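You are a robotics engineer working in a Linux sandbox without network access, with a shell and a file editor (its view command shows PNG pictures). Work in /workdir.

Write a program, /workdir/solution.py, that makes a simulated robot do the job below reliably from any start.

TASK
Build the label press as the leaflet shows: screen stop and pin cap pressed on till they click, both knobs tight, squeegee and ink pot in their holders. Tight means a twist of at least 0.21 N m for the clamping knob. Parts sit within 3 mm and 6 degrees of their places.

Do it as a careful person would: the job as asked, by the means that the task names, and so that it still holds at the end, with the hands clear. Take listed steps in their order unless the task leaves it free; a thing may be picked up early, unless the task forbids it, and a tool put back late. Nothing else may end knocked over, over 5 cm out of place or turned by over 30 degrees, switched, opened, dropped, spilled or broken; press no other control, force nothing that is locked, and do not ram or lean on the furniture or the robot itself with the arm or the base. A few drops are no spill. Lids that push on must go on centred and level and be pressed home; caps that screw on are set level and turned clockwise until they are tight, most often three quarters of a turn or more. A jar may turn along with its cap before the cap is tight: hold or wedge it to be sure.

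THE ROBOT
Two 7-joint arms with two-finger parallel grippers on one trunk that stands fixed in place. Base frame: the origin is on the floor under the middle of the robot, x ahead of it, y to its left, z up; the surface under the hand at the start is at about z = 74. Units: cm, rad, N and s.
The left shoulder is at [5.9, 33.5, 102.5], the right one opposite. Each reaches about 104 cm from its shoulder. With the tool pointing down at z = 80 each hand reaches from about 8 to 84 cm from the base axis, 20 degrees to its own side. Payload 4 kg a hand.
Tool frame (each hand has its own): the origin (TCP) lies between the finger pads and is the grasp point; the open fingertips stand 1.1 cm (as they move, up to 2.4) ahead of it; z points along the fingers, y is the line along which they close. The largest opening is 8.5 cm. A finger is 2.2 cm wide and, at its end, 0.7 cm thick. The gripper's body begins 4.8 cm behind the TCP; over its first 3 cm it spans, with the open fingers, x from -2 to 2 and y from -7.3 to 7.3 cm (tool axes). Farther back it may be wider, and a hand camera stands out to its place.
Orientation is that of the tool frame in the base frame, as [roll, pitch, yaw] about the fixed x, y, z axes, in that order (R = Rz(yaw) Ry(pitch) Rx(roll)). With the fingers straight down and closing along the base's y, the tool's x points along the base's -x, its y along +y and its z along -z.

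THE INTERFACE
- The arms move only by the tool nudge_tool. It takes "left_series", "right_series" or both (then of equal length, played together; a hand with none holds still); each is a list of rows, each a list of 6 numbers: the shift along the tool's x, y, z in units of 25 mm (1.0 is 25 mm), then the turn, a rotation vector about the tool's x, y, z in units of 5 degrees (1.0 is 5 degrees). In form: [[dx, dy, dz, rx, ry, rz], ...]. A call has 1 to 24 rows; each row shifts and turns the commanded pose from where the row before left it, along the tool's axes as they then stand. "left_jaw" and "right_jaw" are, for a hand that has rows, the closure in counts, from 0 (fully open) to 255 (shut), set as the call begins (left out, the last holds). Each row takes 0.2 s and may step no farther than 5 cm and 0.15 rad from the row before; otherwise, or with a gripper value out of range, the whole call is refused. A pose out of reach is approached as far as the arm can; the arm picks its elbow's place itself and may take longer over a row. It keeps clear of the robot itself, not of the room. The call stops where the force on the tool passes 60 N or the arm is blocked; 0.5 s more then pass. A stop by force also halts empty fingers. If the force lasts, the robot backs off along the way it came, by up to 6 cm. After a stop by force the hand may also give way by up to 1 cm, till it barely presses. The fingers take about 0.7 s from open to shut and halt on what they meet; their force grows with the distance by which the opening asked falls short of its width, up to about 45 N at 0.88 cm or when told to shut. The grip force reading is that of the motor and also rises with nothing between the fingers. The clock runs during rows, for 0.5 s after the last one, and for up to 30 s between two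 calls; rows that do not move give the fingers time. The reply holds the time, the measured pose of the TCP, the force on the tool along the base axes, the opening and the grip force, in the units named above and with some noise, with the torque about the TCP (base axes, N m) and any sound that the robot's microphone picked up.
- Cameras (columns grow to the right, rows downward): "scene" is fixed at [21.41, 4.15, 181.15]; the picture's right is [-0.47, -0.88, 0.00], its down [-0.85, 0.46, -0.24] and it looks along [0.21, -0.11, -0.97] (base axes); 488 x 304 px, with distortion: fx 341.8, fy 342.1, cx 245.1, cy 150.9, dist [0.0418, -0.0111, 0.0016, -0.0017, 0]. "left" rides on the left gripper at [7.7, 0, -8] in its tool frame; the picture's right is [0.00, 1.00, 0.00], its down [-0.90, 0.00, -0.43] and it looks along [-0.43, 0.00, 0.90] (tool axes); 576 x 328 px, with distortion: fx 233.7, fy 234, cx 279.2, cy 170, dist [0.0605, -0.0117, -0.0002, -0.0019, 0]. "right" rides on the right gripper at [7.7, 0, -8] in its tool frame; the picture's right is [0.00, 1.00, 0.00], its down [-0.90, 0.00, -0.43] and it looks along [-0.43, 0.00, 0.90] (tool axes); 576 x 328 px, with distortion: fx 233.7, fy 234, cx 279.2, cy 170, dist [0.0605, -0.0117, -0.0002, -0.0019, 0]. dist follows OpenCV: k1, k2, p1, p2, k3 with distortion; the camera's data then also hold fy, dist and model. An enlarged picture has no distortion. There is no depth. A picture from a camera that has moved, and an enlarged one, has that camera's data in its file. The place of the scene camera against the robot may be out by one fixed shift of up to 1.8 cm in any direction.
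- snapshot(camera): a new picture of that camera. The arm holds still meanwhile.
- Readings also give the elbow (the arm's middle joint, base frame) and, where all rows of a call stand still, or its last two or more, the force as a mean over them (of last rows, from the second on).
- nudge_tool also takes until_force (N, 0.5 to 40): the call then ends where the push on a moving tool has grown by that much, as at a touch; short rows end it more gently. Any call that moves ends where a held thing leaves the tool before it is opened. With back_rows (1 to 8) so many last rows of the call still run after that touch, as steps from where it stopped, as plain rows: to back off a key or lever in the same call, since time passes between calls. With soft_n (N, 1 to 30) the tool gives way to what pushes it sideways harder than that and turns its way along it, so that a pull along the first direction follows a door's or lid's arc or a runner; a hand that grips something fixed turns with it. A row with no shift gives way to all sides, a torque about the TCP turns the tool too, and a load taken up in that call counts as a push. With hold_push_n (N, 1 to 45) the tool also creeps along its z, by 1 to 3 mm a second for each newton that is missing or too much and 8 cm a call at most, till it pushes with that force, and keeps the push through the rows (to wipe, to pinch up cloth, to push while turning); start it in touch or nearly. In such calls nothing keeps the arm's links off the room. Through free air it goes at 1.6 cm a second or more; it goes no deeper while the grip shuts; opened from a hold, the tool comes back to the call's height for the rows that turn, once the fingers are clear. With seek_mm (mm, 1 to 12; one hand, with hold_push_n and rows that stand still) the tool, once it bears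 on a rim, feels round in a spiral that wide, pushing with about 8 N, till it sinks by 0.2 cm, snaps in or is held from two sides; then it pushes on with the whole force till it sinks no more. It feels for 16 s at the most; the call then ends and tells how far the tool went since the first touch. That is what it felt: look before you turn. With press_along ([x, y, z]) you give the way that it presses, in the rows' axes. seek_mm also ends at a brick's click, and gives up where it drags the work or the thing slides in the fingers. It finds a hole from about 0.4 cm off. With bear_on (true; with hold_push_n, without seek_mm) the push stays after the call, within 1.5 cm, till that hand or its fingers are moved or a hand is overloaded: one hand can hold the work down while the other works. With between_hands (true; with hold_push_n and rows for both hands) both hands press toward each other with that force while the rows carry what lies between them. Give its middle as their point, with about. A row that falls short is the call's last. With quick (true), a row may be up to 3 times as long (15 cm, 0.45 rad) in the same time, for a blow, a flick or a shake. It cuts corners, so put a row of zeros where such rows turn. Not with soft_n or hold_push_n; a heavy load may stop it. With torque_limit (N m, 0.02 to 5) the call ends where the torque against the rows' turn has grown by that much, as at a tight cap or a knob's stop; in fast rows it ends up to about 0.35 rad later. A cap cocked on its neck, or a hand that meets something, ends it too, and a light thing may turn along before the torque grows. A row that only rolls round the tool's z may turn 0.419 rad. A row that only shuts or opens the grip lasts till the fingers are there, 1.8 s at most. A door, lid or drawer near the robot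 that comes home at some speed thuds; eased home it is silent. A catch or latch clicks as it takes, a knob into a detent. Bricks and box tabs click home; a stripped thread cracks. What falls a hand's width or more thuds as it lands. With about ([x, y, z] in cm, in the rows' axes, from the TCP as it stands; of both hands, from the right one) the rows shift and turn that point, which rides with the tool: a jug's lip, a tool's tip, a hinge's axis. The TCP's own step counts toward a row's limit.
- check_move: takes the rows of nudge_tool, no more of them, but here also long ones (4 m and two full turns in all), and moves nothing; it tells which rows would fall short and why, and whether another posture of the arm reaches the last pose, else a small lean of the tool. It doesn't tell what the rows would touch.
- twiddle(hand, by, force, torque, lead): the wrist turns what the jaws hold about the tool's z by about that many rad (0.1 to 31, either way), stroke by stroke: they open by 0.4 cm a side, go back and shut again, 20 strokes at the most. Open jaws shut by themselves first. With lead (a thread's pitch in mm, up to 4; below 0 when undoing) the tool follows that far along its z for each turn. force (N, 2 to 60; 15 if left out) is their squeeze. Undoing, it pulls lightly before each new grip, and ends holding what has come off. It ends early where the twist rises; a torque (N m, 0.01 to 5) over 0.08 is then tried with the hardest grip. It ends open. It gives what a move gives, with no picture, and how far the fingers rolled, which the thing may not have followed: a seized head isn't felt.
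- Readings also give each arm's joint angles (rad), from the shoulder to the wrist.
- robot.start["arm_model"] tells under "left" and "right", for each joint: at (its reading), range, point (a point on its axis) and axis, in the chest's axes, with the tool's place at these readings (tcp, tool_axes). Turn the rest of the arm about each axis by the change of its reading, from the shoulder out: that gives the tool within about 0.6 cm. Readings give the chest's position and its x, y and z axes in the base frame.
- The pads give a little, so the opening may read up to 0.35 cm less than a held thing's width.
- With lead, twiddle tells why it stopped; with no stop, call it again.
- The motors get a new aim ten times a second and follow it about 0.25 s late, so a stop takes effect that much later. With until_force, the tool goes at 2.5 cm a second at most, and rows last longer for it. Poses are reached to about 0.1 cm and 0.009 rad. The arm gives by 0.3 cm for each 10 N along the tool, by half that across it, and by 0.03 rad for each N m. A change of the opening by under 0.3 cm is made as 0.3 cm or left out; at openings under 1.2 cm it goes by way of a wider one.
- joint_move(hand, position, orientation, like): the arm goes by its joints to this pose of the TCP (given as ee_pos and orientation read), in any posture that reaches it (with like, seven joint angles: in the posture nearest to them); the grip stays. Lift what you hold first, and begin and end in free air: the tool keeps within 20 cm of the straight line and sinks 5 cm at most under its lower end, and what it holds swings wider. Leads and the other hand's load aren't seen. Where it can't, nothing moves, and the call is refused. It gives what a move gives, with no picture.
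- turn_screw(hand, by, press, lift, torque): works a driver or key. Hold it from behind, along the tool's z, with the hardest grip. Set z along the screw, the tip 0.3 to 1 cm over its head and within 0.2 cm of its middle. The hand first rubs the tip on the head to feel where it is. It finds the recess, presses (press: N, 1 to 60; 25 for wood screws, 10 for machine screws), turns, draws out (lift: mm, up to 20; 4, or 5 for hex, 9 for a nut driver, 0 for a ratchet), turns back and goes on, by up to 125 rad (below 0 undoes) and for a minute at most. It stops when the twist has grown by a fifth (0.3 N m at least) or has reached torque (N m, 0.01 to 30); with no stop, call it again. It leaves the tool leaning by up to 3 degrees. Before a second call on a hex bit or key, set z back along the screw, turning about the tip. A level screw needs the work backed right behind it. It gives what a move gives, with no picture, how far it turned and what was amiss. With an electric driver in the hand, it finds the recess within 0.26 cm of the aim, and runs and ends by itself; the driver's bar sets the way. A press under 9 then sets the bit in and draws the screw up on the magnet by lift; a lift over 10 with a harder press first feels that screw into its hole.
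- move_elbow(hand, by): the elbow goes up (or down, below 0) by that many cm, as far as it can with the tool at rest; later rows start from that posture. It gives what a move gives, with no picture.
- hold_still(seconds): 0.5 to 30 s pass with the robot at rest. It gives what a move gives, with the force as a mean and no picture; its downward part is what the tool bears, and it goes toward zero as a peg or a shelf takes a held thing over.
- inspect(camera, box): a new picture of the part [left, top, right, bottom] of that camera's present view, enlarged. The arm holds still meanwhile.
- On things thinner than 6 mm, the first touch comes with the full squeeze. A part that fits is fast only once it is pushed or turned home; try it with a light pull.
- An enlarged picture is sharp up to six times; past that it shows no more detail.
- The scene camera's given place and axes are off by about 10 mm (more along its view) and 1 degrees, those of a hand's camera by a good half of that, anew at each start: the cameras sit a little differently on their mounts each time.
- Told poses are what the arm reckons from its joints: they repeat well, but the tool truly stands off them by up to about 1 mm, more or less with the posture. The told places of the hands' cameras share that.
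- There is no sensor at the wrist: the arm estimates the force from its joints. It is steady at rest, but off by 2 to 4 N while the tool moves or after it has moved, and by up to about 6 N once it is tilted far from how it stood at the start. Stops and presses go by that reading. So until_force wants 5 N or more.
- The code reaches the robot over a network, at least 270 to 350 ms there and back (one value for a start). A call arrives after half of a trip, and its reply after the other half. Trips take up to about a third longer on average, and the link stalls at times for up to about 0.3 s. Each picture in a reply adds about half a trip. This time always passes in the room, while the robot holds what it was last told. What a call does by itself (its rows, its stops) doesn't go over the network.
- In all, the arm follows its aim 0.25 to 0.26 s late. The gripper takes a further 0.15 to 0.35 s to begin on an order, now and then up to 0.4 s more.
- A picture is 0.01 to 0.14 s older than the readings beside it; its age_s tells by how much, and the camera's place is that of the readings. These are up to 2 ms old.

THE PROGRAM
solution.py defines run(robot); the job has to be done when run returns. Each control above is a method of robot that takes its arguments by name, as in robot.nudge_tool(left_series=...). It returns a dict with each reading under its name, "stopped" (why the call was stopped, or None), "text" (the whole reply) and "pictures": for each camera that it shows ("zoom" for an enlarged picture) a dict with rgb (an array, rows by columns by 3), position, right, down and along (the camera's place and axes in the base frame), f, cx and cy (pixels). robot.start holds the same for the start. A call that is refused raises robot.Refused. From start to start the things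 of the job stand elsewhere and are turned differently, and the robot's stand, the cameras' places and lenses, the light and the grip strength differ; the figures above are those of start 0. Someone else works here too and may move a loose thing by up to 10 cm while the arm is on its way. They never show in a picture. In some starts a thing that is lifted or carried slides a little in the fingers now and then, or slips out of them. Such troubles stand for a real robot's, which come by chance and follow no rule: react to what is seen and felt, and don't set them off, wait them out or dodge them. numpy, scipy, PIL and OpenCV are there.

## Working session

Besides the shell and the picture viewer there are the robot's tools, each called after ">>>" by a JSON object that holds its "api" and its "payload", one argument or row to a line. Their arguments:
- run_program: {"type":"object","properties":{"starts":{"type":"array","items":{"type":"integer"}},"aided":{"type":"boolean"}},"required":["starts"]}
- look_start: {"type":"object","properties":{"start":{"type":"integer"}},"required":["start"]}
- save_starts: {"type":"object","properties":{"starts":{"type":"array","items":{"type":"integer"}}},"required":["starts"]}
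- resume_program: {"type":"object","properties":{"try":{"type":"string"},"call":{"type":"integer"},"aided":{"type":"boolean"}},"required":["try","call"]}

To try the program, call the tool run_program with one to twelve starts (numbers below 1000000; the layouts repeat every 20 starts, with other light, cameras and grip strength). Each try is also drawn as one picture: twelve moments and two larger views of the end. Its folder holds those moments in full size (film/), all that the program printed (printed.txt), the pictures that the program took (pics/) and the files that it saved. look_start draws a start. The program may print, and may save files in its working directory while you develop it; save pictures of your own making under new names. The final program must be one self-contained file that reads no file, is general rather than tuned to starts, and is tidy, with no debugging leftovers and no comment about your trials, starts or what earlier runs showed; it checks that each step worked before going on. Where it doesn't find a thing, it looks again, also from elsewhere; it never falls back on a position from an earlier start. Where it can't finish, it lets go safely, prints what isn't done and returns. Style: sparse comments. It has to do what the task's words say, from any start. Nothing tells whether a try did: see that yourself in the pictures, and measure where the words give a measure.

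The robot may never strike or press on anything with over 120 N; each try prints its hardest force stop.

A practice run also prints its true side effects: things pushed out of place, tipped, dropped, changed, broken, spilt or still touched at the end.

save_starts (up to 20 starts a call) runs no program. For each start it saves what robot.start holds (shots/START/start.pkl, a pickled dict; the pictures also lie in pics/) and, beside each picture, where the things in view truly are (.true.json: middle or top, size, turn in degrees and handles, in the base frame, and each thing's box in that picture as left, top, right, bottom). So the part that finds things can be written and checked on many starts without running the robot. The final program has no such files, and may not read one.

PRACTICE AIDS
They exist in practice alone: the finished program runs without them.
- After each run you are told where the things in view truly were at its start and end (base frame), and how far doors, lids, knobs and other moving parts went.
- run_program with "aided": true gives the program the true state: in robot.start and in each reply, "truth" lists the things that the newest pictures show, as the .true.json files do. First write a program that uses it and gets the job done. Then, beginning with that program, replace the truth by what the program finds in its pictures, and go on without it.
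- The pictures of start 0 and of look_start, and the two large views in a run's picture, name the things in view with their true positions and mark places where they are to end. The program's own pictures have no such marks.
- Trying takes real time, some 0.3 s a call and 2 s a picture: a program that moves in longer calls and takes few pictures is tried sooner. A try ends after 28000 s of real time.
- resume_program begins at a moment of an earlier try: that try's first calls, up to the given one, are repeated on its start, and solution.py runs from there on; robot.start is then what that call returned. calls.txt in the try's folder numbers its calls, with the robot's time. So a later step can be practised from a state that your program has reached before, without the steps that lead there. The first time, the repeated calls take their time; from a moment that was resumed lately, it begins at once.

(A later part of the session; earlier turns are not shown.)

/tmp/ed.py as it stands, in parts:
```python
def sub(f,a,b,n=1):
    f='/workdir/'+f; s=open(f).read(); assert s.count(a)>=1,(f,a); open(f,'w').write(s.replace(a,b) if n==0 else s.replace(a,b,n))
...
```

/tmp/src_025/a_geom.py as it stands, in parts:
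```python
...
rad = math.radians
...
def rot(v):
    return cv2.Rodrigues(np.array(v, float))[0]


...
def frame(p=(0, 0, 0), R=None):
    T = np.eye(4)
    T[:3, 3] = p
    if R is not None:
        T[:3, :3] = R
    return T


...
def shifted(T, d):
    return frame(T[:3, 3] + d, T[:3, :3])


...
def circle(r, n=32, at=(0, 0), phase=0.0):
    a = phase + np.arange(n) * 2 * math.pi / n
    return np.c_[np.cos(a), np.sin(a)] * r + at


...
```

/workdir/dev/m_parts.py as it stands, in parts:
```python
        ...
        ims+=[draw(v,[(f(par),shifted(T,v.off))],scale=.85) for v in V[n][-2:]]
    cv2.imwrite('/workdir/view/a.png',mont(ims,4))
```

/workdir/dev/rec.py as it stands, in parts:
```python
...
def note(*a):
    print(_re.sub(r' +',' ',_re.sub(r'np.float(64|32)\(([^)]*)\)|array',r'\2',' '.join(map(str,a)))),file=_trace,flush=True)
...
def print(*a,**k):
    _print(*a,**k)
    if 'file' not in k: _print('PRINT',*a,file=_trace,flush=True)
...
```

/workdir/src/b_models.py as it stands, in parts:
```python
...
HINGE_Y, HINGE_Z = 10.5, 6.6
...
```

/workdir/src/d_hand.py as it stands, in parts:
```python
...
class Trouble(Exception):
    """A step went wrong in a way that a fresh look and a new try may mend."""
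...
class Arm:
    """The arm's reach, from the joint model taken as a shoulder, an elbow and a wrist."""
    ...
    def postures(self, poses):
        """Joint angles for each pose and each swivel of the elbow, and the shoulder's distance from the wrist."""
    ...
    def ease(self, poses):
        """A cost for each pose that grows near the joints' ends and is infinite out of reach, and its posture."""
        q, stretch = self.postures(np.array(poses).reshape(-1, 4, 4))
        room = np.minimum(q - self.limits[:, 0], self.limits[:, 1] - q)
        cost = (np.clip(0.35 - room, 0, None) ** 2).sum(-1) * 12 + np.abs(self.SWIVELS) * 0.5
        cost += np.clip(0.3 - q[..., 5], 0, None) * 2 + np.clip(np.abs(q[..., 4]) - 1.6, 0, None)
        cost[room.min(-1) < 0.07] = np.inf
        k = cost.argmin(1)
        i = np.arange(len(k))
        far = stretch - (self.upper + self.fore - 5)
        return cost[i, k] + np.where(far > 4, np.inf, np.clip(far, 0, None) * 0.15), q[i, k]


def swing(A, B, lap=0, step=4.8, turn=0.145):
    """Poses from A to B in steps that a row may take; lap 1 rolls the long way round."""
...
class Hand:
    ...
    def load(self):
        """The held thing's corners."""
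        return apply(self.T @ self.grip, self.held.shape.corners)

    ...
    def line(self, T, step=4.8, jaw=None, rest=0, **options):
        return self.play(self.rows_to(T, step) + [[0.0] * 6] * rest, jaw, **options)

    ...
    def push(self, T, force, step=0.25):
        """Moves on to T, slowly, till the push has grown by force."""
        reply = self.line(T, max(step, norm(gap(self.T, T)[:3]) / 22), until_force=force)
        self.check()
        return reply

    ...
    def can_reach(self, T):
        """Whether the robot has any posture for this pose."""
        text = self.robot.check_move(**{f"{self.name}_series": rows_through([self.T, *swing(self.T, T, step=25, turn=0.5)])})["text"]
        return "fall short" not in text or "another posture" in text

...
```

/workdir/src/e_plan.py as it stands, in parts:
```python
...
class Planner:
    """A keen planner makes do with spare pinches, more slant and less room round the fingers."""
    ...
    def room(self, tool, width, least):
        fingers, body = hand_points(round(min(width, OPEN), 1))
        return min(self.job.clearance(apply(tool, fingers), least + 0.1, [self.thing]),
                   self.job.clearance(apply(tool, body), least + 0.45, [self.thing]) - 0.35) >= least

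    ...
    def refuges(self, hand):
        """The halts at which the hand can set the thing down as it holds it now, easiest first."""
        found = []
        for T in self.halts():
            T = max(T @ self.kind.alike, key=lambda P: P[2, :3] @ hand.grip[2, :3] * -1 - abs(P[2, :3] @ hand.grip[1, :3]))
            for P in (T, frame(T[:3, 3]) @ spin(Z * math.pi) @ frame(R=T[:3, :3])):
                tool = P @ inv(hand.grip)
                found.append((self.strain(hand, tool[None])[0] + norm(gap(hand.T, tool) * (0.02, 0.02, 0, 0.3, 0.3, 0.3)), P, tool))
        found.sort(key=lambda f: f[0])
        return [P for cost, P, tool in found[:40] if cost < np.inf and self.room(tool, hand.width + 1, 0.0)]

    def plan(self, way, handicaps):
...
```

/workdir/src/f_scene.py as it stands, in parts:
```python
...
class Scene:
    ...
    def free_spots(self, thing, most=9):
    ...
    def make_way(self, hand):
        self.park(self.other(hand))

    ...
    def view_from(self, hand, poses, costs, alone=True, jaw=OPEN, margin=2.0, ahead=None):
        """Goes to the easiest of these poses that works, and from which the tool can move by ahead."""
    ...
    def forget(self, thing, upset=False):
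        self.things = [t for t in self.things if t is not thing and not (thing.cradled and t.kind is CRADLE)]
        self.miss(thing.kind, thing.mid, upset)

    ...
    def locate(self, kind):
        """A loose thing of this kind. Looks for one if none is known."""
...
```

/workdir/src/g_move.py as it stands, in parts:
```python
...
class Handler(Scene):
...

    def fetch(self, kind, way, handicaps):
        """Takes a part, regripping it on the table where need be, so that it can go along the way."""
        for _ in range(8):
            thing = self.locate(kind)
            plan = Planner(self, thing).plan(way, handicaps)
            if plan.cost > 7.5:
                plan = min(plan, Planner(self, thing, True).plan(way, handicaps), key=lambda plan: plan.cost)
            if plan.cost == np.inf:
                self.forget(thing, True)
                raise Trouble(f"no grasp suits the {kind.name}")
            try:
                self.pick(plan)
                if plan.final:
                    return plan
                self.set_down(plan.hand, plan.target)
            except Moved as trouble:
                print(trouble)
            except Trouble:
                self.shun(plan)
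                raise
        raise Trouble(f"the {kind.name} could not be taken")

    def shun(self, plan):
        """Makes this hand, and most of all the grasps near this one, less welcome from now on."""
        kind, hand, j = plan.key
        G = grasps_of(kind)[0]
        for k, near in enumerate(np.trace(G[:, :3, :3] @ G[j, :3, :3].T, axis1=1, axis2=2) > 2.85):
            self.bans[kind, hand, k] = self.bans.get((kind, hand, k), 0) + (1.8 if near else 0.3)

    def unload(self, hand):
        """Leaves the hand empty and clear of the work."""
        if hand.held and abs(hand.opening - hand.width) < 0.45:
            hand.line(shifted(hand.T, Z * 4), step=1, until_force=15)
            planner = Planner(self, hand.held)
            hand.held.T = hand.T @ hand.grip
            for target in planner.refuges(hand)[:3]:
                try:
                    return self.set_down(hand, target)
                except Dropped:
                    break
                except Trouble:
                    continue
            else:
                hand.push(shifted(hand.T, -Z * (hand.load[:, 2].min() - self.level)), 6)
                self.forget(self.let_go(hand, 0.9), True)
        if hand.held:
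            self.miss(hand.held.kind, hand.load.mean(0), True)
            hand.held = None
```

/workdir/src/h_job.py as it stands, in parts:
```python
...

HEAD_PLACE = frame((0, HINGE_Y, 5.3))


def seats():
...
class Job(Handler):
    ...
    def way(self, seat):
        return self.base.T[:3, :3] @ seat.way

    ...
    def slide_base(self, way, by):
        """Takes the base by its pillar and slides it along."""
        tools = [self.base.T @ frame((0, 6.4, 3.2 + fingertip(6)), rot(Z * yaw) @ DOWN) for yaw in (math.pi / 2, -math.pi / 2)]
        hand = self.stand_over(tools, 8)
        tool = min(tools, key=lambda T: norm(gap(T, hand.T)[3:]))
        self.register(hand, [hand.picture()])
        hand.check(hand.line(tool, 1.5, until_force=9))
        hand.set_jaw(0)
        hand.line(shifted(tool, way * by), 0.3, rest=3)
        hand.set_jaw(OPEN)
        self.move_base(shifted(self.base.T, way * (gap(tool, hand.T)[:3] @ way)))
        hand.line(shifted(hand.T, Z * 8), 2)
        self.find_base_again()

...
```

```bash
cd /workdir && cat runs/02[3-6]*/trace.txt | grep " check " | sed -E 's/^ *# [0-9]+ check //; s/-?[0-9]+(\.[0-9]+)?/N/g' | cut -c1-200 | sort | uniq -c | sort -rn | head -30
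```

```text
    119 right hand would fall short: row N, N, N (row N: the arm would meet the robot's body; short by N cm and N rad; no clear posture reaches the last pose from here)
    106 left hand would fall short: row N (row N: the arm would meet the other arm; short by N cm and N rad; no clear posture reaches the last pose from here; it does with the tool turned by [N, N, N] rad abo
     83 left hand would fall short: row N (row N: the arm would meet the robot's body; short by N cm and N rad; no clear posture reaches the last pose from here; it does with the tool turned by [N, N, N] rad 
     52 right hand would fall short: row N, N, N, N, N, N (row N: the arm would meet the robot's body; short by N cm and N rad; another posture of the arm reaches the last pose)
     43 right hand would fall short: row N, N (row N: the arm would meet the robot's body; short by N cm and N rad; no clear posture reaches the last pose from here)
     41 right hand would fall short: row N, N, N, N, N, N, N (row N: the arm would meet the robot's body; short by N cm and N rad; another posture of the arm reaches the last pose)
     38 left hand would fall short: row N, N (row N: the arm would meet the robot's body; short by N cm and N rad; no clear posture reaches the last pose from here)
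     37 right hand would fall short: row N (row N: the arm would meet the robot's body; short by N cm and N rad; another posture of the arm reaches the last pose)
     35 right hand would fall short: row N, N, N, N, N (row N: joint N at its end (N is at the shoulder); short by N cm and N rad; no clear posture reaches the last pose from here; it does with the tool turne
     34 right hand would fall short: row N, N, N, N (row N: joint N at its end (N is at the shoulder); short by N cm and N rad; another posture of the arm reaches the last pose)
     34 left hand would fall short: row N (row N: the arm would meet the robot's body; short by N cm and N rad; no clear posture reaches the last pose from here)
     34 left hand would fall short: row N (row N: the arm would meet the other arm; short by N cm and N rad; no clear posture reaches the last pose from here)
     33 right hand would fall short: row N, N, N, N, N (row N: joint N at its end (N is at the shoulder); short by N cm and N rad; another posture of the arm reaches the last pose)
     32 right hand would fall short: row N, N, N, N, N, N, N, N, N, N, N (row N: the arm would meet the robot's body; short by N cm and N rad; another posture of the arm reaches the last pose)
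     31 right hand would fall short: row N (row N: the arm would meet the robot's body; short by N cm and N rad; no clear posture reaches the last pose from here; it does with the tool turned by [N, N, N] rad
     30 right hand would fall short: row N, N, N, N (row N: joint N at its end (N is at the shoulder); short by N cm and N rad; no clear posture reaches the last pose from here; it does with the tool turned b
     29 right hand would fall short: row N, N, N (row N: the arm would meet the robot's body; short by N cm and N rad; another posture of the arm reaches the last pose)
     27 right hand would fall short: row N, N (row N: the arm would meet the robot's body; short by N cm and N rad; another posture of the arm reaches the last pose)
     26 left hand would fall short: row N, N, N (row N: the arm would meet the other arm; short by N cm and N rad; no clear posture reaches the last pose from here; it does with the tool turned by [N, N, N] r
     26 left hand would fall short: row N, N (row N: the arm would meet the robot's body; short by N cm and N rad; no clear posture reaches the last pose from here; it does with the tool turned by [N, N, N] r
     23 right hand would fall short: row N, N, N, N, N, N, N, N, N, N, N, N, N, N, N (row N: joint N at its end (N is at the shoulder); short by N cm and N rad; another posture of the arm reaches the last pos
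     23 right hand would fall short: row N, N, N, N, N (row N: the arm would meet the robot's body; short by N cm and N rad; another posture of the arm reaches the last pose)
     23 right hand would fall short: row N, N (row N: the arm would meet the robot's body; short by N cm and N rad; no clear posture reaches the last pose from here; it does with the tool turned by [N, N, N] 
     22 right hand would fall short: row N, N, N, N, N, N, N, N (row N: the arm would meet the robot's body; short by N cm and N rad; another posture of the arm reaches the last pose)
     21 right hand would fall short: row N, N, N, N (row N: the arm would meet the robot's body; short by N cm and N rad; another posture of the arm reaches the last pose)
     21 left hand would fall short: row N, N, N (row N: the arm would meet the robot's body; short by N cm and N rad; no clear posture reaches the last pose from here)
     21 left hand would fall short: row N (row N: joint N, N at its end (N is at the shoulder); short by N cm and N rad; another posture of the arm reaches the last pose)
     17 right hand would fall short: row N, N, N, N, N, N, N, N, N, N, N, N, N (row N: joint N at its end (N is at the shoulder); short by N cm and N rad; another posture of the arm reaches the last pose)
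     17 right hand would fall short: row N, N, N, N, N, N, N, N, N (row N: joint N at its end (N is at the shoulder); short by N cm and N rad; another posture of the arm reaches the last pose)
     17 right hand would fall short: row N, N, N (row N: joint N at its end (N is at the shoulder); short by N cm and N rad; no clear posture reaches the last pose from here; it does with the tool turned by [
```

```bash
cd /workdir && cat dev/env.py | head -30; cat > /tmp/coll.py <<'EOF'
exec(open('dev/env.py').read())
import pickle, glob
data=[]
for f in sorted(glob.glob('runs/02[2-6]*/log.pkl')):
    try: log=pickle.load(open(f,'rb'))
    except Exception as e: continue
    st=dict(log[0][2]); chest=np.array(st['chest position'])
    if 'arm_model' not in st: continue
    model=st['arm_model']
    for name,kw,rep in log[1:]:
        if name=='check_move' and not isinstance(rep,str):
            h='left' if 'left_series' in kw else 'right'
            T=frame(st[h+'_ee_pos'],Rotation.from_euler('xyz',st[h+'_orientation']).as_matrix())
            for row in np.array(kw[h+'_series']): T=T@frame(row[:3]*2.5,rot(row[3:]*rad(5)))
            t=rep['text']
            lab='ok' if 'fall short' not in t else 'other' if 'another posture' in t else 'body' if "robot's body" in t else 'arm' if 'other arm' in t else 'joint'
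            data.append((h,T,lab,f,None))
        elif name=='joint_move':
            T=frame(kw['position'],Rotation.from_euler('xyz',kw['orientation']).as_matrix())
            data.append((kw['hand'],T,'refused' if isinstance(rep,str) else 'jok',f,None))
        if not isinstance(rep,str):
            st.update(rep)
            for h in('left','right'):
                if name=='nudge_tool' and h+'_series' in kw:
                    data.append((h,frame(st[h+'_ee_pos'],Rotation.from_euler('xyz',st[h+'_orientation']).as_matrix()),'at',f,(np.array(st[h+'_elbow']),np.array(st[h+'_joint angles']))))
    del log
pickle.dump((data,model,chest),open('/tmp/reach.pkl','wb'))
import collections; print(collections.Counter(d[2] for d in data))
EOF
OMP_NUM_THREADS=1 python3 /tmp/coll.py
```

```text
import glob as _g
note=lambda *a:None
for _f in sorted(_g.glob('/workdir/src/*.py')): exec(compile(open(_f).read(),_f,'exec'))
for _f in ('tools','data'): exec(compile(open(f'/workdir/dev/{_f}.py').read(),_f,'exec'))
np.set_printoptions(precision=3,suppress=True,linewidth=170)
Counter({'at': 10259, 'ok': 7775, 'jok': 1635, 'other': 1011, 'body': 486, 'refused': 274, 'arm': 208, 'joint': 203})
```

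```bash
cd /workdir && cat > /tmp/an.py <<'EOF'
exec(open('dev/env.py').read())
import pickle
import matplotlib
EOF
python3 -c "import matplotlib; print(matplotlib.__version__)"; cat > /tmp/an.py <<'EOF'
exec(open('dev/env.py').read())
import pickle
data,model,chest=pickle.load(open('/tmp/reach.pkl','rb'))
arms={h:Arm(model[h],chest) for h in('left','right')}
print(arms['left'].upper,arms['left'].fore,arms['left'].tool,arms['left'].shoulder,arms['left'].limits)
img=np.full((900,1800,3),255,np.uint8)
col={'at':(200,200,200),'ok':(120,200,120),'jok':(0,160,0),'other':(200,120,0),'body':(0,0,255),'refused':(200,0,200)}
for lab in col:
  for h,T,l,f,e in data:
    if l!=lab: continue
    s=1 if h=='left' else -1
    w=T[:3,3]-T[:3,2]*arms[h].tool
    r=2 if lab in('body','refused') else 1
    cv2.circle(img,(int(450-s*w[1]*6),int(700-w[0]*8)),r,col[lab],-1)
    cv2.circle(img,(int(1100+w[0]*8),int(850-(w[2]-70)*9)),r,col[lab],-1) if s*w[1]<15 else None
for x in range(-20,90,10): cv2.line(img,(0,700-x*8),(900,700-x*8),(230,230,230)); cv2.putText(img,str(x),(0,700-x*8),0,0.5,(0,0,0)); cv2.putText(img,str(x),(1100+x*8,890),0,0.5,(0,0,0))
for y in range(-70,80,10): cv2.putText(img,str(y),(450-y*6,890),0,0.5,(0,0,0))
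for z in range(70,160,10): cv2.putText(img,str(z),(920,850-(z-70)*9),0,0.5,(0,0,0))
cv2.imwrite('view/a.png',img)
EOF
OMP_NUM_THREADS=1 python3 /tmp/an.py
```

```text
42.075405259628894 31.430900908178202 30.950125747386366 [  6.47  32.73 102.49] [[-3.054  3.054]
 [-2.199  2.199]
 [-3.054  3.054]
 [ 0.035  2.531]
 [-3.054  3.054]
 [-2.042  2.042]
 [-3.054  3.054]]Traceback (most recent call last):
  File "<string>", line 1, in <module>
    import matplotlib; print(matplotlib.__version__)
    ^^^^^^^^^^^^^^^^^
ModuleNotFoundError: No module named 'matplotlib'
```

View /workdir/view/a.png

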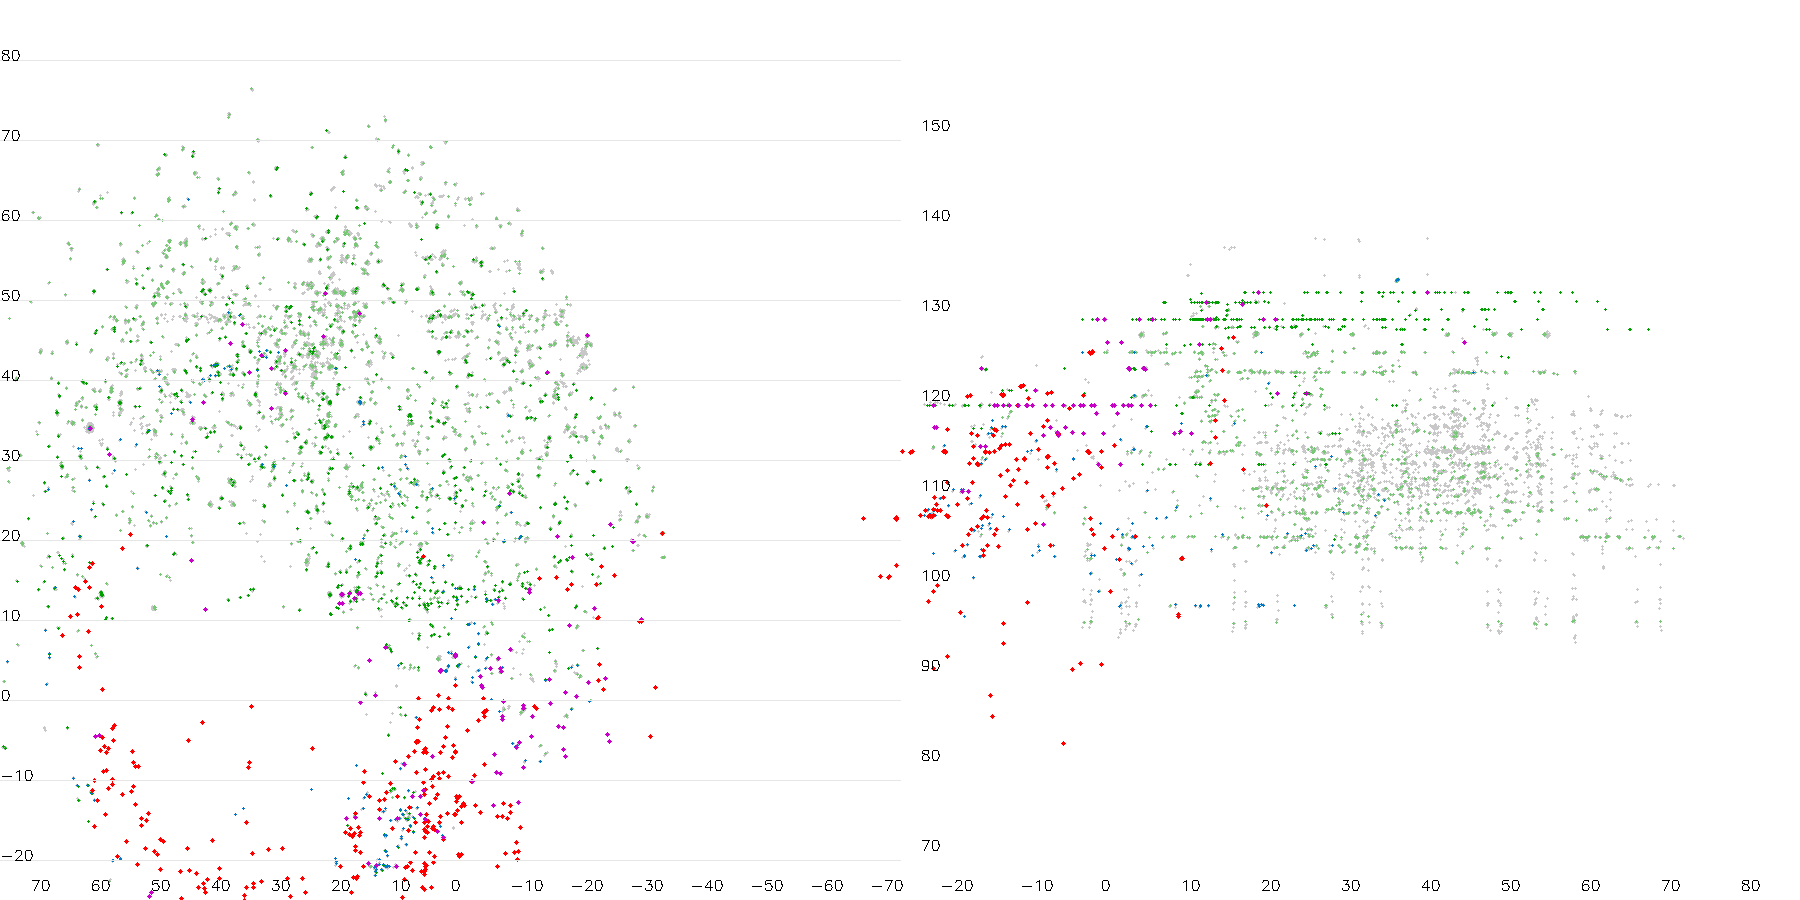

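```bash
cd /workdir && cat > /tmp/an2.py <<'EOF'
exec(open('dev/env.py').read())
import pickle
data,model,chest=pickle.load(open('/tmp/reach.pkl','rb'))
arms={h:Arm(model[h],chest) for h in('left','right')}
R=[]
for h in arms:
    D=[d for d in data if d[0]==h and d[2]!='at']
    P=np.array([d[1] for d in D]); c=arms[h].ease(P)[0]; s=1 if h=='left' else -1
    w=P[:,:3,3]-P[:,:3,2]*arms[h].tool
    for d,cc,ww in zip(D,c,w):
        if cc<np.inf: R.append((ww[0],s*ww[1],ww[2],d[2] in('body','refused','joint'),d[2],d[1][2,3]))
W=np.array([r[:3] for r in R]); bad=np.array([r[3] for r in R]); lab=np.array([r[4] for r in R])
print(len(R),bad.sum())
for name,sel in (('check',~np.isin(lab,['refused','jok'])),('joint',np.isin(lab,['refused','jok']))):
  print(name)
  print('     ',*['%7d'%y for y in range(40,-40,-10)])
  for x in range(30,-25,-5):
    row=[]
    for y in range(40,-40,-10):
        k=sel&(W[:,0]>=x)&(W[:,0]<x+5)&(W[:,1]<y)&(W[:,1]>=y-10)
        row.append('%3d/%-3d'%(bad[k].sum(),k.sum()))
    print('%5d'%x,*row)
EOF
OMP_NUM_THREADS=1 python3 /tmp/an2.py
```

```text
11547 944
check
           40      30      20      10       0     -10     -20     -30
   30   0/65    0/139   0/84    0/88    0/50    0/46    0/43    0/2  
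   25   0/123   0/96    0/108   0/127   0/98    0/62    0/28    0/6  
   20   0/48    0/54    0/58    0/51    0/55    0/44    0/8     1/26 
   15   0/0     0/50    0/75    1/101   0/34    5/34    5/48    0/17 
   10   0/10    0/86    0/277   0/90    1/74    1/35    8/64    0/6  
    5   0/0     0/0     0/12    0/59    0/62    0/28    0/22    2/27 
    0   0/0     0/0     0/9    11/50    4/55    0/13    4/73    1/6  
   -5   1/1     0/0     0/2    19/25   18/23    2/47    0/14    1/2  
  -10   3/3     1/1     4/13   45/61   15/24    0/42    0/8     0/0  
  -15   0/45    2/29   16/63   27/128  27/27    2/11    0/0     0/0  
  -20   8/8     2/2    28/61   27/73    6/6     5/5     0/0     0/0  
joint
           40      30      20      10       0     -10     -20     -30
   30   0/11    0/34    0/26    0/10    0/0     0/4     0/3     0/0  
   25   0/22    0/23    0/11    0/19    1/16    0/23    0/8     0/1  
   20   0/4     0/15    0/6     0/8     1/6     2/16    2/6     0/1  
   15   0/0     0/6     0/21    0/19    0/9     0/8     1/15    3/3  
   10   0/5     0/37   23/150   0/38    1/32    2/10    2/7     1/1  
    5   0/0     0/0     2/4     0/12   10/19    4/7     0/1     0/1  
    0   0/0     0/0     4/5     8/10   12/23   16/18   18/18    0/0  
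   -5   0/0     0/0     2/3     0/3     6/6    18/18    2/2     0/0  
  -10   0/0     0/0     0/2     4/4     6/6    10/10    2/2     0/0  
  -15   0/0     0/0     6/6    19/32    4/4     2/2     0/0     0/0  
  -20   0/0     0/0     0/4     8/13    0/0     0/0     0/0     0/0  
```

```bash
cd /workdir && for r in 026_start202 026_start204 026_start206; do echo == $r; n=$(grep -n "PRINT the fingers missed" runs/$r/trace.txt | head -1 | cut -d: -f1); sed -n "$((n-10)),$((n+22))p" runs/$r/trace.txt | grep -v "insp \|snap \| check " | cut -c1-170; done
```

```text
== 026_start202
CHECKPOINT 800
plan knob False [ 0 48] [6 6] [inf 0.]
 # 802 1576.8 nudge r9 [44.59, -63.69, 84.34] F[-1.0, 0.0, 0.5] w8.46 {'right_jaw': 0} 
relook knob [ 0.21 0.04 -0. 0. 0. 0. ] 0.65 0.81
 # 805 1579.7 nudge r3 [44.79, -63.79, 80.18] F[-1.7, 2.2, 0.5] w5.38 {'right_jaw': 93} 
 # 806 1581.6 nudge r1 [44.81, -63.88, 77.3] F[-3.1, 0.4, 1.4] w5.38 {'until_force': 9} 
 # 807 1583.4 nudge r1 [44.84, -63.88, 77.35] F[-3.1, 0.4, 1.5] w0.0 {'right_jaw': 255} 
 # 808 1585.2 nudge r1 [44.84, -63.88, 77.35] F[-3.1, 0.6, 1.6] w5.42 {'right_jaw': 93} 
 # 809 1586.4 nudge r2 [44.79, -63.85, 84.41] F[-1.1, 1.2, 0.7] w5.42 
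PRINT the fingers missed the knob
CHECKPOINT 809
plan knob False [10 48] [6 6] [inf 0.3]
 # 811 1589.2 nudge r7 [47.1, -48.75, 84.33] F[-1.1, -0.6, 0.2] w8.5 {'right_jaw': 0} 
relook knob [ 0.53 0.01 0. 0. -0. 0.01] 0.67 0.8
 # 814 1591.4 nudge r3 [47.55, -48.74, 80.18] F[-3.2, 1.9, 0.9] w5.42 {'right_jaw': 93} 
 # 815 1593.3 nudge r1 [47.63, -48.79, 77.34] F[-2.8, 0.4, -0.3] w5.42 {'until_force': 9} 
 # 816 1595.2 nudge r1 [47.63, -48.79, 77.37] F[-2.8, 0.7, -0.2] w2.89 {'right_jaw': 255} 
 # 817 1596.4 nudge r2 [47.58, -48.72, 79.37] F[0.3, 2.6, -0.6] w2.89 
 # 818 1597.8 nudge r3 [47.61, -48.71, 84.46] F[-1.9, 2.2, -0.5] w2.89 
regard knob (([-0.03, 0. , -0.01, -0. , 0. , 0. ]), 0.75, 0.95) (([-0.03, 0. , -0.01, -0. , 0. , 0. ]), 0.75, 0.96)
 # 821 1603.1 nudge r18 [41.72, -26.16, 87.97] F[-0.3, 1.3, 0.8] w2.85 
register [ 0.068 -0.044 0.056 -0.001 -0.005 -0.001] 0.66 138
head [-0.046 -0.024 -0.009 -0.003 -0. -0.01 ] 0.63 217
regard knob (([ 0. , 0.01, -0. , -0. , -0. , 0. ]), 0.66, 0.89) (([-0.41, -0.01, 0.53, 0. , -0.03, 0. ]), 0.35, 0.53)
line up [ 0.015 0.087 -1.234 0. -0.008 -0. ]
 # 825 1605.8 nudge r2 [41.71, -26.11, 86.72] F[-1.1, 1.1, 0.3] w2.85 
== 026_start204
 # 738 1655.2 nudge r18 [33.95, -60.08, 106.13] F[3.8, 1.0, -0.3] w8.53 
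 # 739 1663.8 joint l0 [60.34, 22.19, 100.98] F[-0.3, 0.2, 1.1] w0.0 
 # 741 1665.8 nudge l4 [60.25, 22.31, 84.91] F[1.5, 0.4, 2.5] w8.49 {'left_jaw': 0} 
relook ink pot [ 0.08 0.11 -0. 0. -0. -0.05] 0.5 0.98
 # 744 1668.1 nudge l3 [60.43, 22.34, 81.82] F[1.1, 1.6, -0.4] w6.39 {'left_jaw': 63} 
 # 745 1670.5 nudge l1 [60.41, 22.27, 77.9] F[1.8, 1.8, 1.6] w6.39 {'until_force': 9} 
 # 746 1672.6 nudge l1 [60.42, 22.29, 77.8] F[2.6, 2.3, 1.4] w0.0 {'left_jaw': 255} 
 # 747 1674.4 nudge l1 [60.42, 22.28, 77.81] F[2.3, 2.3, 1.4] w6.39 {'left_jaw': 63} 
 # 748 1675.7 nudge l2 [60.35, 22.32, 84.8] F[0.0, 0.4, 1.1] w6.39 
PRINT the fingers missed the ink pot
CHECKPOINT 748
hint [60.4 22.3 75.9]
 # 751 1681.6 nudge l22 [56.91, 22.2, 97.38] F[0.2, 1.4, 0.8] w8.49 {'left_jaw': 0} 
 # 752 1682.9 move_ l0 [56.92, 22.2, 97.4] F[-0.1, 0.5, 1.2] w8.49 {'by': 0.81} 
found ink pot [64.25 26.51 75.88] -1 [0. 0. 1.] 1.51
 truth [64.2, 26.5, 76.0] -8.0 0 err [ 0.05 0.01 -0.12]
plan ink pot False [64 40] [ 8 64] [0.63 0.59]
 # 756 1689.3 nudge l10 [34.04, 60.04, 105.91] F[1.0, 0.6, 1.7] w8.49 
 # 757 1693.8 joint r0 [63.84, 26.2, 101.04] F[2.1, 0.2, 1.7] w8.53 
 # 759 1696.0 nudge r4 [63.95, 25.95, 84.85] F[3.1, -0.1, 0.8] w8.53 {'right_jaw': 0} 
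relook ink pot [ 0.07 -0.02 0. -0. 0. -0.01] 0.57 0.98
 # 762 1698.3 nudge r3 [63.91, 25.94, 81.87] F[3.1, 1.0, 1.9] w6.39 {'right_jaw': 63} 
 # 763 1700.8 nudge r1 [63.91, 25.96, 77.78] F[2.4, -0.6, 2.3] w6.39 {'until_force': 9} 
 # 764 1702.9 nudge r1 [63.95, 25.96, 77.9] F[2.4, -0.1, 3.5] w3.91 {'right_jaw': 255} 
 # 765 1704.3 nudge r3 [63.98, 26.0, 79.93] F[1.4, -0.4, -1.2] w3.91 
 # 766 1705.8 nudge r3 [63.95, 25.92, 84.84] F[2.3, -0.1, 0.2] w3.91 
regard ink pot (([ 0.04, 0.05, 0.01, 0. , -0. , 0. ]), 0.37, 0.65) (([ 0. , 0.03, 0.01, 0. , -0.05, 0. ]), 0.32, 0.58)
 # 769 1710.8 nudge r16 [39.0, -28.17, 81.75] F[3.1, 1.0, 2.2] w3.91 
== 026_start206
CHECKPOINT 684
plan squeegee False [100 108] [108 108] [2.22 1.97]
 # 686 1476.9 nudge r13 [26.42, 17.54, 83.23] F[3.8, -1.6, 0.0] w8.53 {'right_jaw': 0} 
relook squeegee [-0.12 -0.11 -0. 0. -0. -0. ] 0.78 0.53
 # 689 1479.4 nudge r3 [26.4, 17.48, 79.62] F[2.3, -2.1, 1.4] w8.53 {'right_jaw': 3} 
 # 690 1481.6 nudge r1 [26.36, 17.48, 76.2] F[2.5, -2.1, 1.0] w8.53 {'until_force': 9} 
 # 691 1484.1 nudge r1 [26.53, 17.61, 76.62] F[4.0, -0.1, 5.7] w0.0 {'right_jaw': 255} 
 # 692 1486.6 nudge r1 [26.5, 17.62, 76.6] F[2.2, -1.6, 0.3] w8.4 {'right_jaw': 3} 
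 # 693 1488.6 nudge r2 [26.32, 17.49, 83.16] F[3.4, -2.1, 1.2] w8.4 
PRINT the fingers missed the squeegee
CHECKPOINT 693
hint [25. 15.1 74.8]
 # 695 1494.6 nudge r18 [34.29, -59.72, 105.96] F[2.2, -0.6, 0.1] w8.4 
 # 697 1503.3 joint l0 [25.69, 15.11, 100.97] F[2.4, 1.4, 0.7] w0.0 
 # 699 1505.2 nudge l1 [25.55, 15.2, 97.62] F[0.1, 1.5, 2.8] w8.47 {'left_jaw': 0} 
found squeegee [24.14 8.56 74.82] -25 [ 1. -0. -0.] 1.41
 truth [24.1, 8.7, 74.9] -116.0 90 err [ 0.04 -0.14 -0.08]
plan squeegee False [124 96] [108 108] [2.38 1.86]
 # 703 1510.9 nudge l10 [34.11, 59.83, 106.16] F[1.5, 0.9, -0.1] w8.47 
 # 704 1516.7 joint l0 [33.99, 60.01, 106.02] F[1.7, -0.4, 1.2] w8.47 
 # 706 1518.1 nudge l1 [33.98, 59.95, 105.97] F[1.9, 0.0, 1.3] w8.47 
 # 707 1523.4 joint r0 [23.01, 5.7, 101.01] F[2.2, -2.6, 1.4] w8.4 
 # 709 1525.7 nudge r5 [25.37, 11.02, 83.2] F[2.2, -1.2, 0.8] w8.4 {'right_jaw': 0} 
relook squeegee [-0.14 -0.06 -0. 0. -0. -0. ] 0.76 0.53
 # 712 1528.3 nudge r3 [25.24, 11.01, 79.68] F[2.7, -2.3, 0.0] w8.4 {'right_jaw': 3} 
 # 713 1530.5 nudge r1 [25.22, 11.02, 76.24] F[1.7, -2.0, 0.4] w8.4 {'until_force': 9} 
 # 714 1532.7 nudge r1 [25.23, 10.99, 76.3] F[2.1, -2.8, 0.6] w5.98 {'right_jaw': 255} 
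 # 715 1534.1 nudge r3 [25.26, 11.01, 78.25] F[2.4, -1.6, 0.0] w5.98 
 # 716 1535.4 nudge r2 [25.22, 10.95, 83.26] F[2.3, -1.9, -0.3] w5.98 
```

```bash
cd /workdir && rm -rf /tmp/src_026 && cp -r src /tmp/src_026 && cat > /tmp/e1.py <<'EOF'
exec(open('/tmp/ed.py').read())
f='src/d_hand.py'
sub(f,'''        q, stretch = self.postures(np.array(poses).reshape(-1, 4, 4))
''','''        poses = np.array(poses).reshape(-1, 4, 4)
        q, stretch = self.postures(poses)
''')
sub(f,'''        far = stretch - (self.upper + self.fore - 5)
        return cost[i, k] + np.where(far > 4, np.inf, np.clip(far, 0, None) * 0.15), q[i, k]
''','''        far = stretch - (self.upper + self.fore - 5)
        x, y, _ = (poses[:, :3, 3] - poses[:, :3, 2] * self.tool).T
        near_trunk = np.clip(9 + 0.35 * np.clip(-y * np.sign(self.shoulder[1]), 0, None) - x, 0, 12)
        return cost[i, k] + 0.35 * near_trunk + np.where(far > 4, np.inf, np.clip(far, 0, None) * 0.15), q[i, k]
''')
f='src/e_plan.py'
sub(f,'''        return [P for cost, P, tool in found[:40] if cost < np.inf and self.room(tool, hand.width + 1, 0.0)]
''','''        return [P for cost, P, tool in found[:40] if cost < np.inf and self.room(shifted(tool, Z * 0.6), hand.width + 1, 0.0)]
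''')
f='src/g_move.py'
sub(f,'''    def fetch(self, kind, way, handicaps):
        """Takes a part, regripping it on the table where need be, so that it can go along the way."""
        for _ in range(8):
            thing = self.locate(kind)
            plan = Planner(self, thing).plan(way, handicaps)
            if plan.cost > 7.5:
                plan = min(plan, Planner(self, thing, True).plan(way, handicaps), key=lambda plan: plan.cost)
            if plan.cost == np.inf:
                self.forget(thing, True)
                raise Trouble(f"no grasp suits the {kind.name}")
            try:
''','''    def choose(self, thing, way, handicaps):
        """The cheapest plan that the robot, too, finds within its reach."""
        for _ in range(5):
            plan = Planner(self, thing).plan(way, handicaps)
            if plan.cost > 7.5:
                plan = min(plan, Planner(self, thing, True).plan(way, handicaps), key=lambda plan: plan.cost)
            if plan.cost == np.inf:
                self.forget(thing, True)
                raise Trouble(f"no grasp suits the {thing.name}")
            self.make_way(plan.hand)
            if all(plan.hand.can_reach(T @ plan.grasp) for T in (thing.T @ plan.turn, plan.target)):
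                break
            note("out of reach")  #dev
            self.shun(plan)
        return plan

    def fetch(self, kind, way, handicaps):
        """Takes a part, regripping it on the table where need be, so that it can go along the way."""
        for _ in range(8):
            plan = self.choose(self.locate(kind), way, handicaps)
            try:
''')
sub(f,'''            else:
                hand.push(shifted(hand.T, -Z * (hand.load[:, 2].min() - self.level)), 6)
''','''            else:
                rise = self.level + 10 - hand.load[:, 2].min()
                poses = [shifted(hand.T, (*(spot - hand.load.mean(0)[:2]), rise)) for spot in self.free_spots(hand.held)]
                self.view_from(hand, poses, np.zeros(len(poses)))
                hand.push(shifted(hand.T, -Z * (hand.load[:, 2].min() - self.level)), 6)
''')
f='src/h_job.py'
sub(f,'''        hand.line(shifted(tool, way * by), 0.3, rest=3)
''','''        hand.line(shifted(tool, way * (by + GIVE)), 0.3, rest=3)
        hand.line(shifted(hand.T, -way * GIVE), 0.5)
''')
sub(f,'''HEAD_PLACE = frame((0, HINGE_Y, 5.3))
''','''HEAD_PLACE = frame((0, HINGE_Y, 5.3))
GIVE = 1.1  # how far the arm yields before the base slides
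''')
EOF
python3 /tmp/e1.py && ./res.sh /tmp/d0.py dev/drop.py && cat /tmp/d0.py
```

```text
2748 solution.py
DROP=()
```

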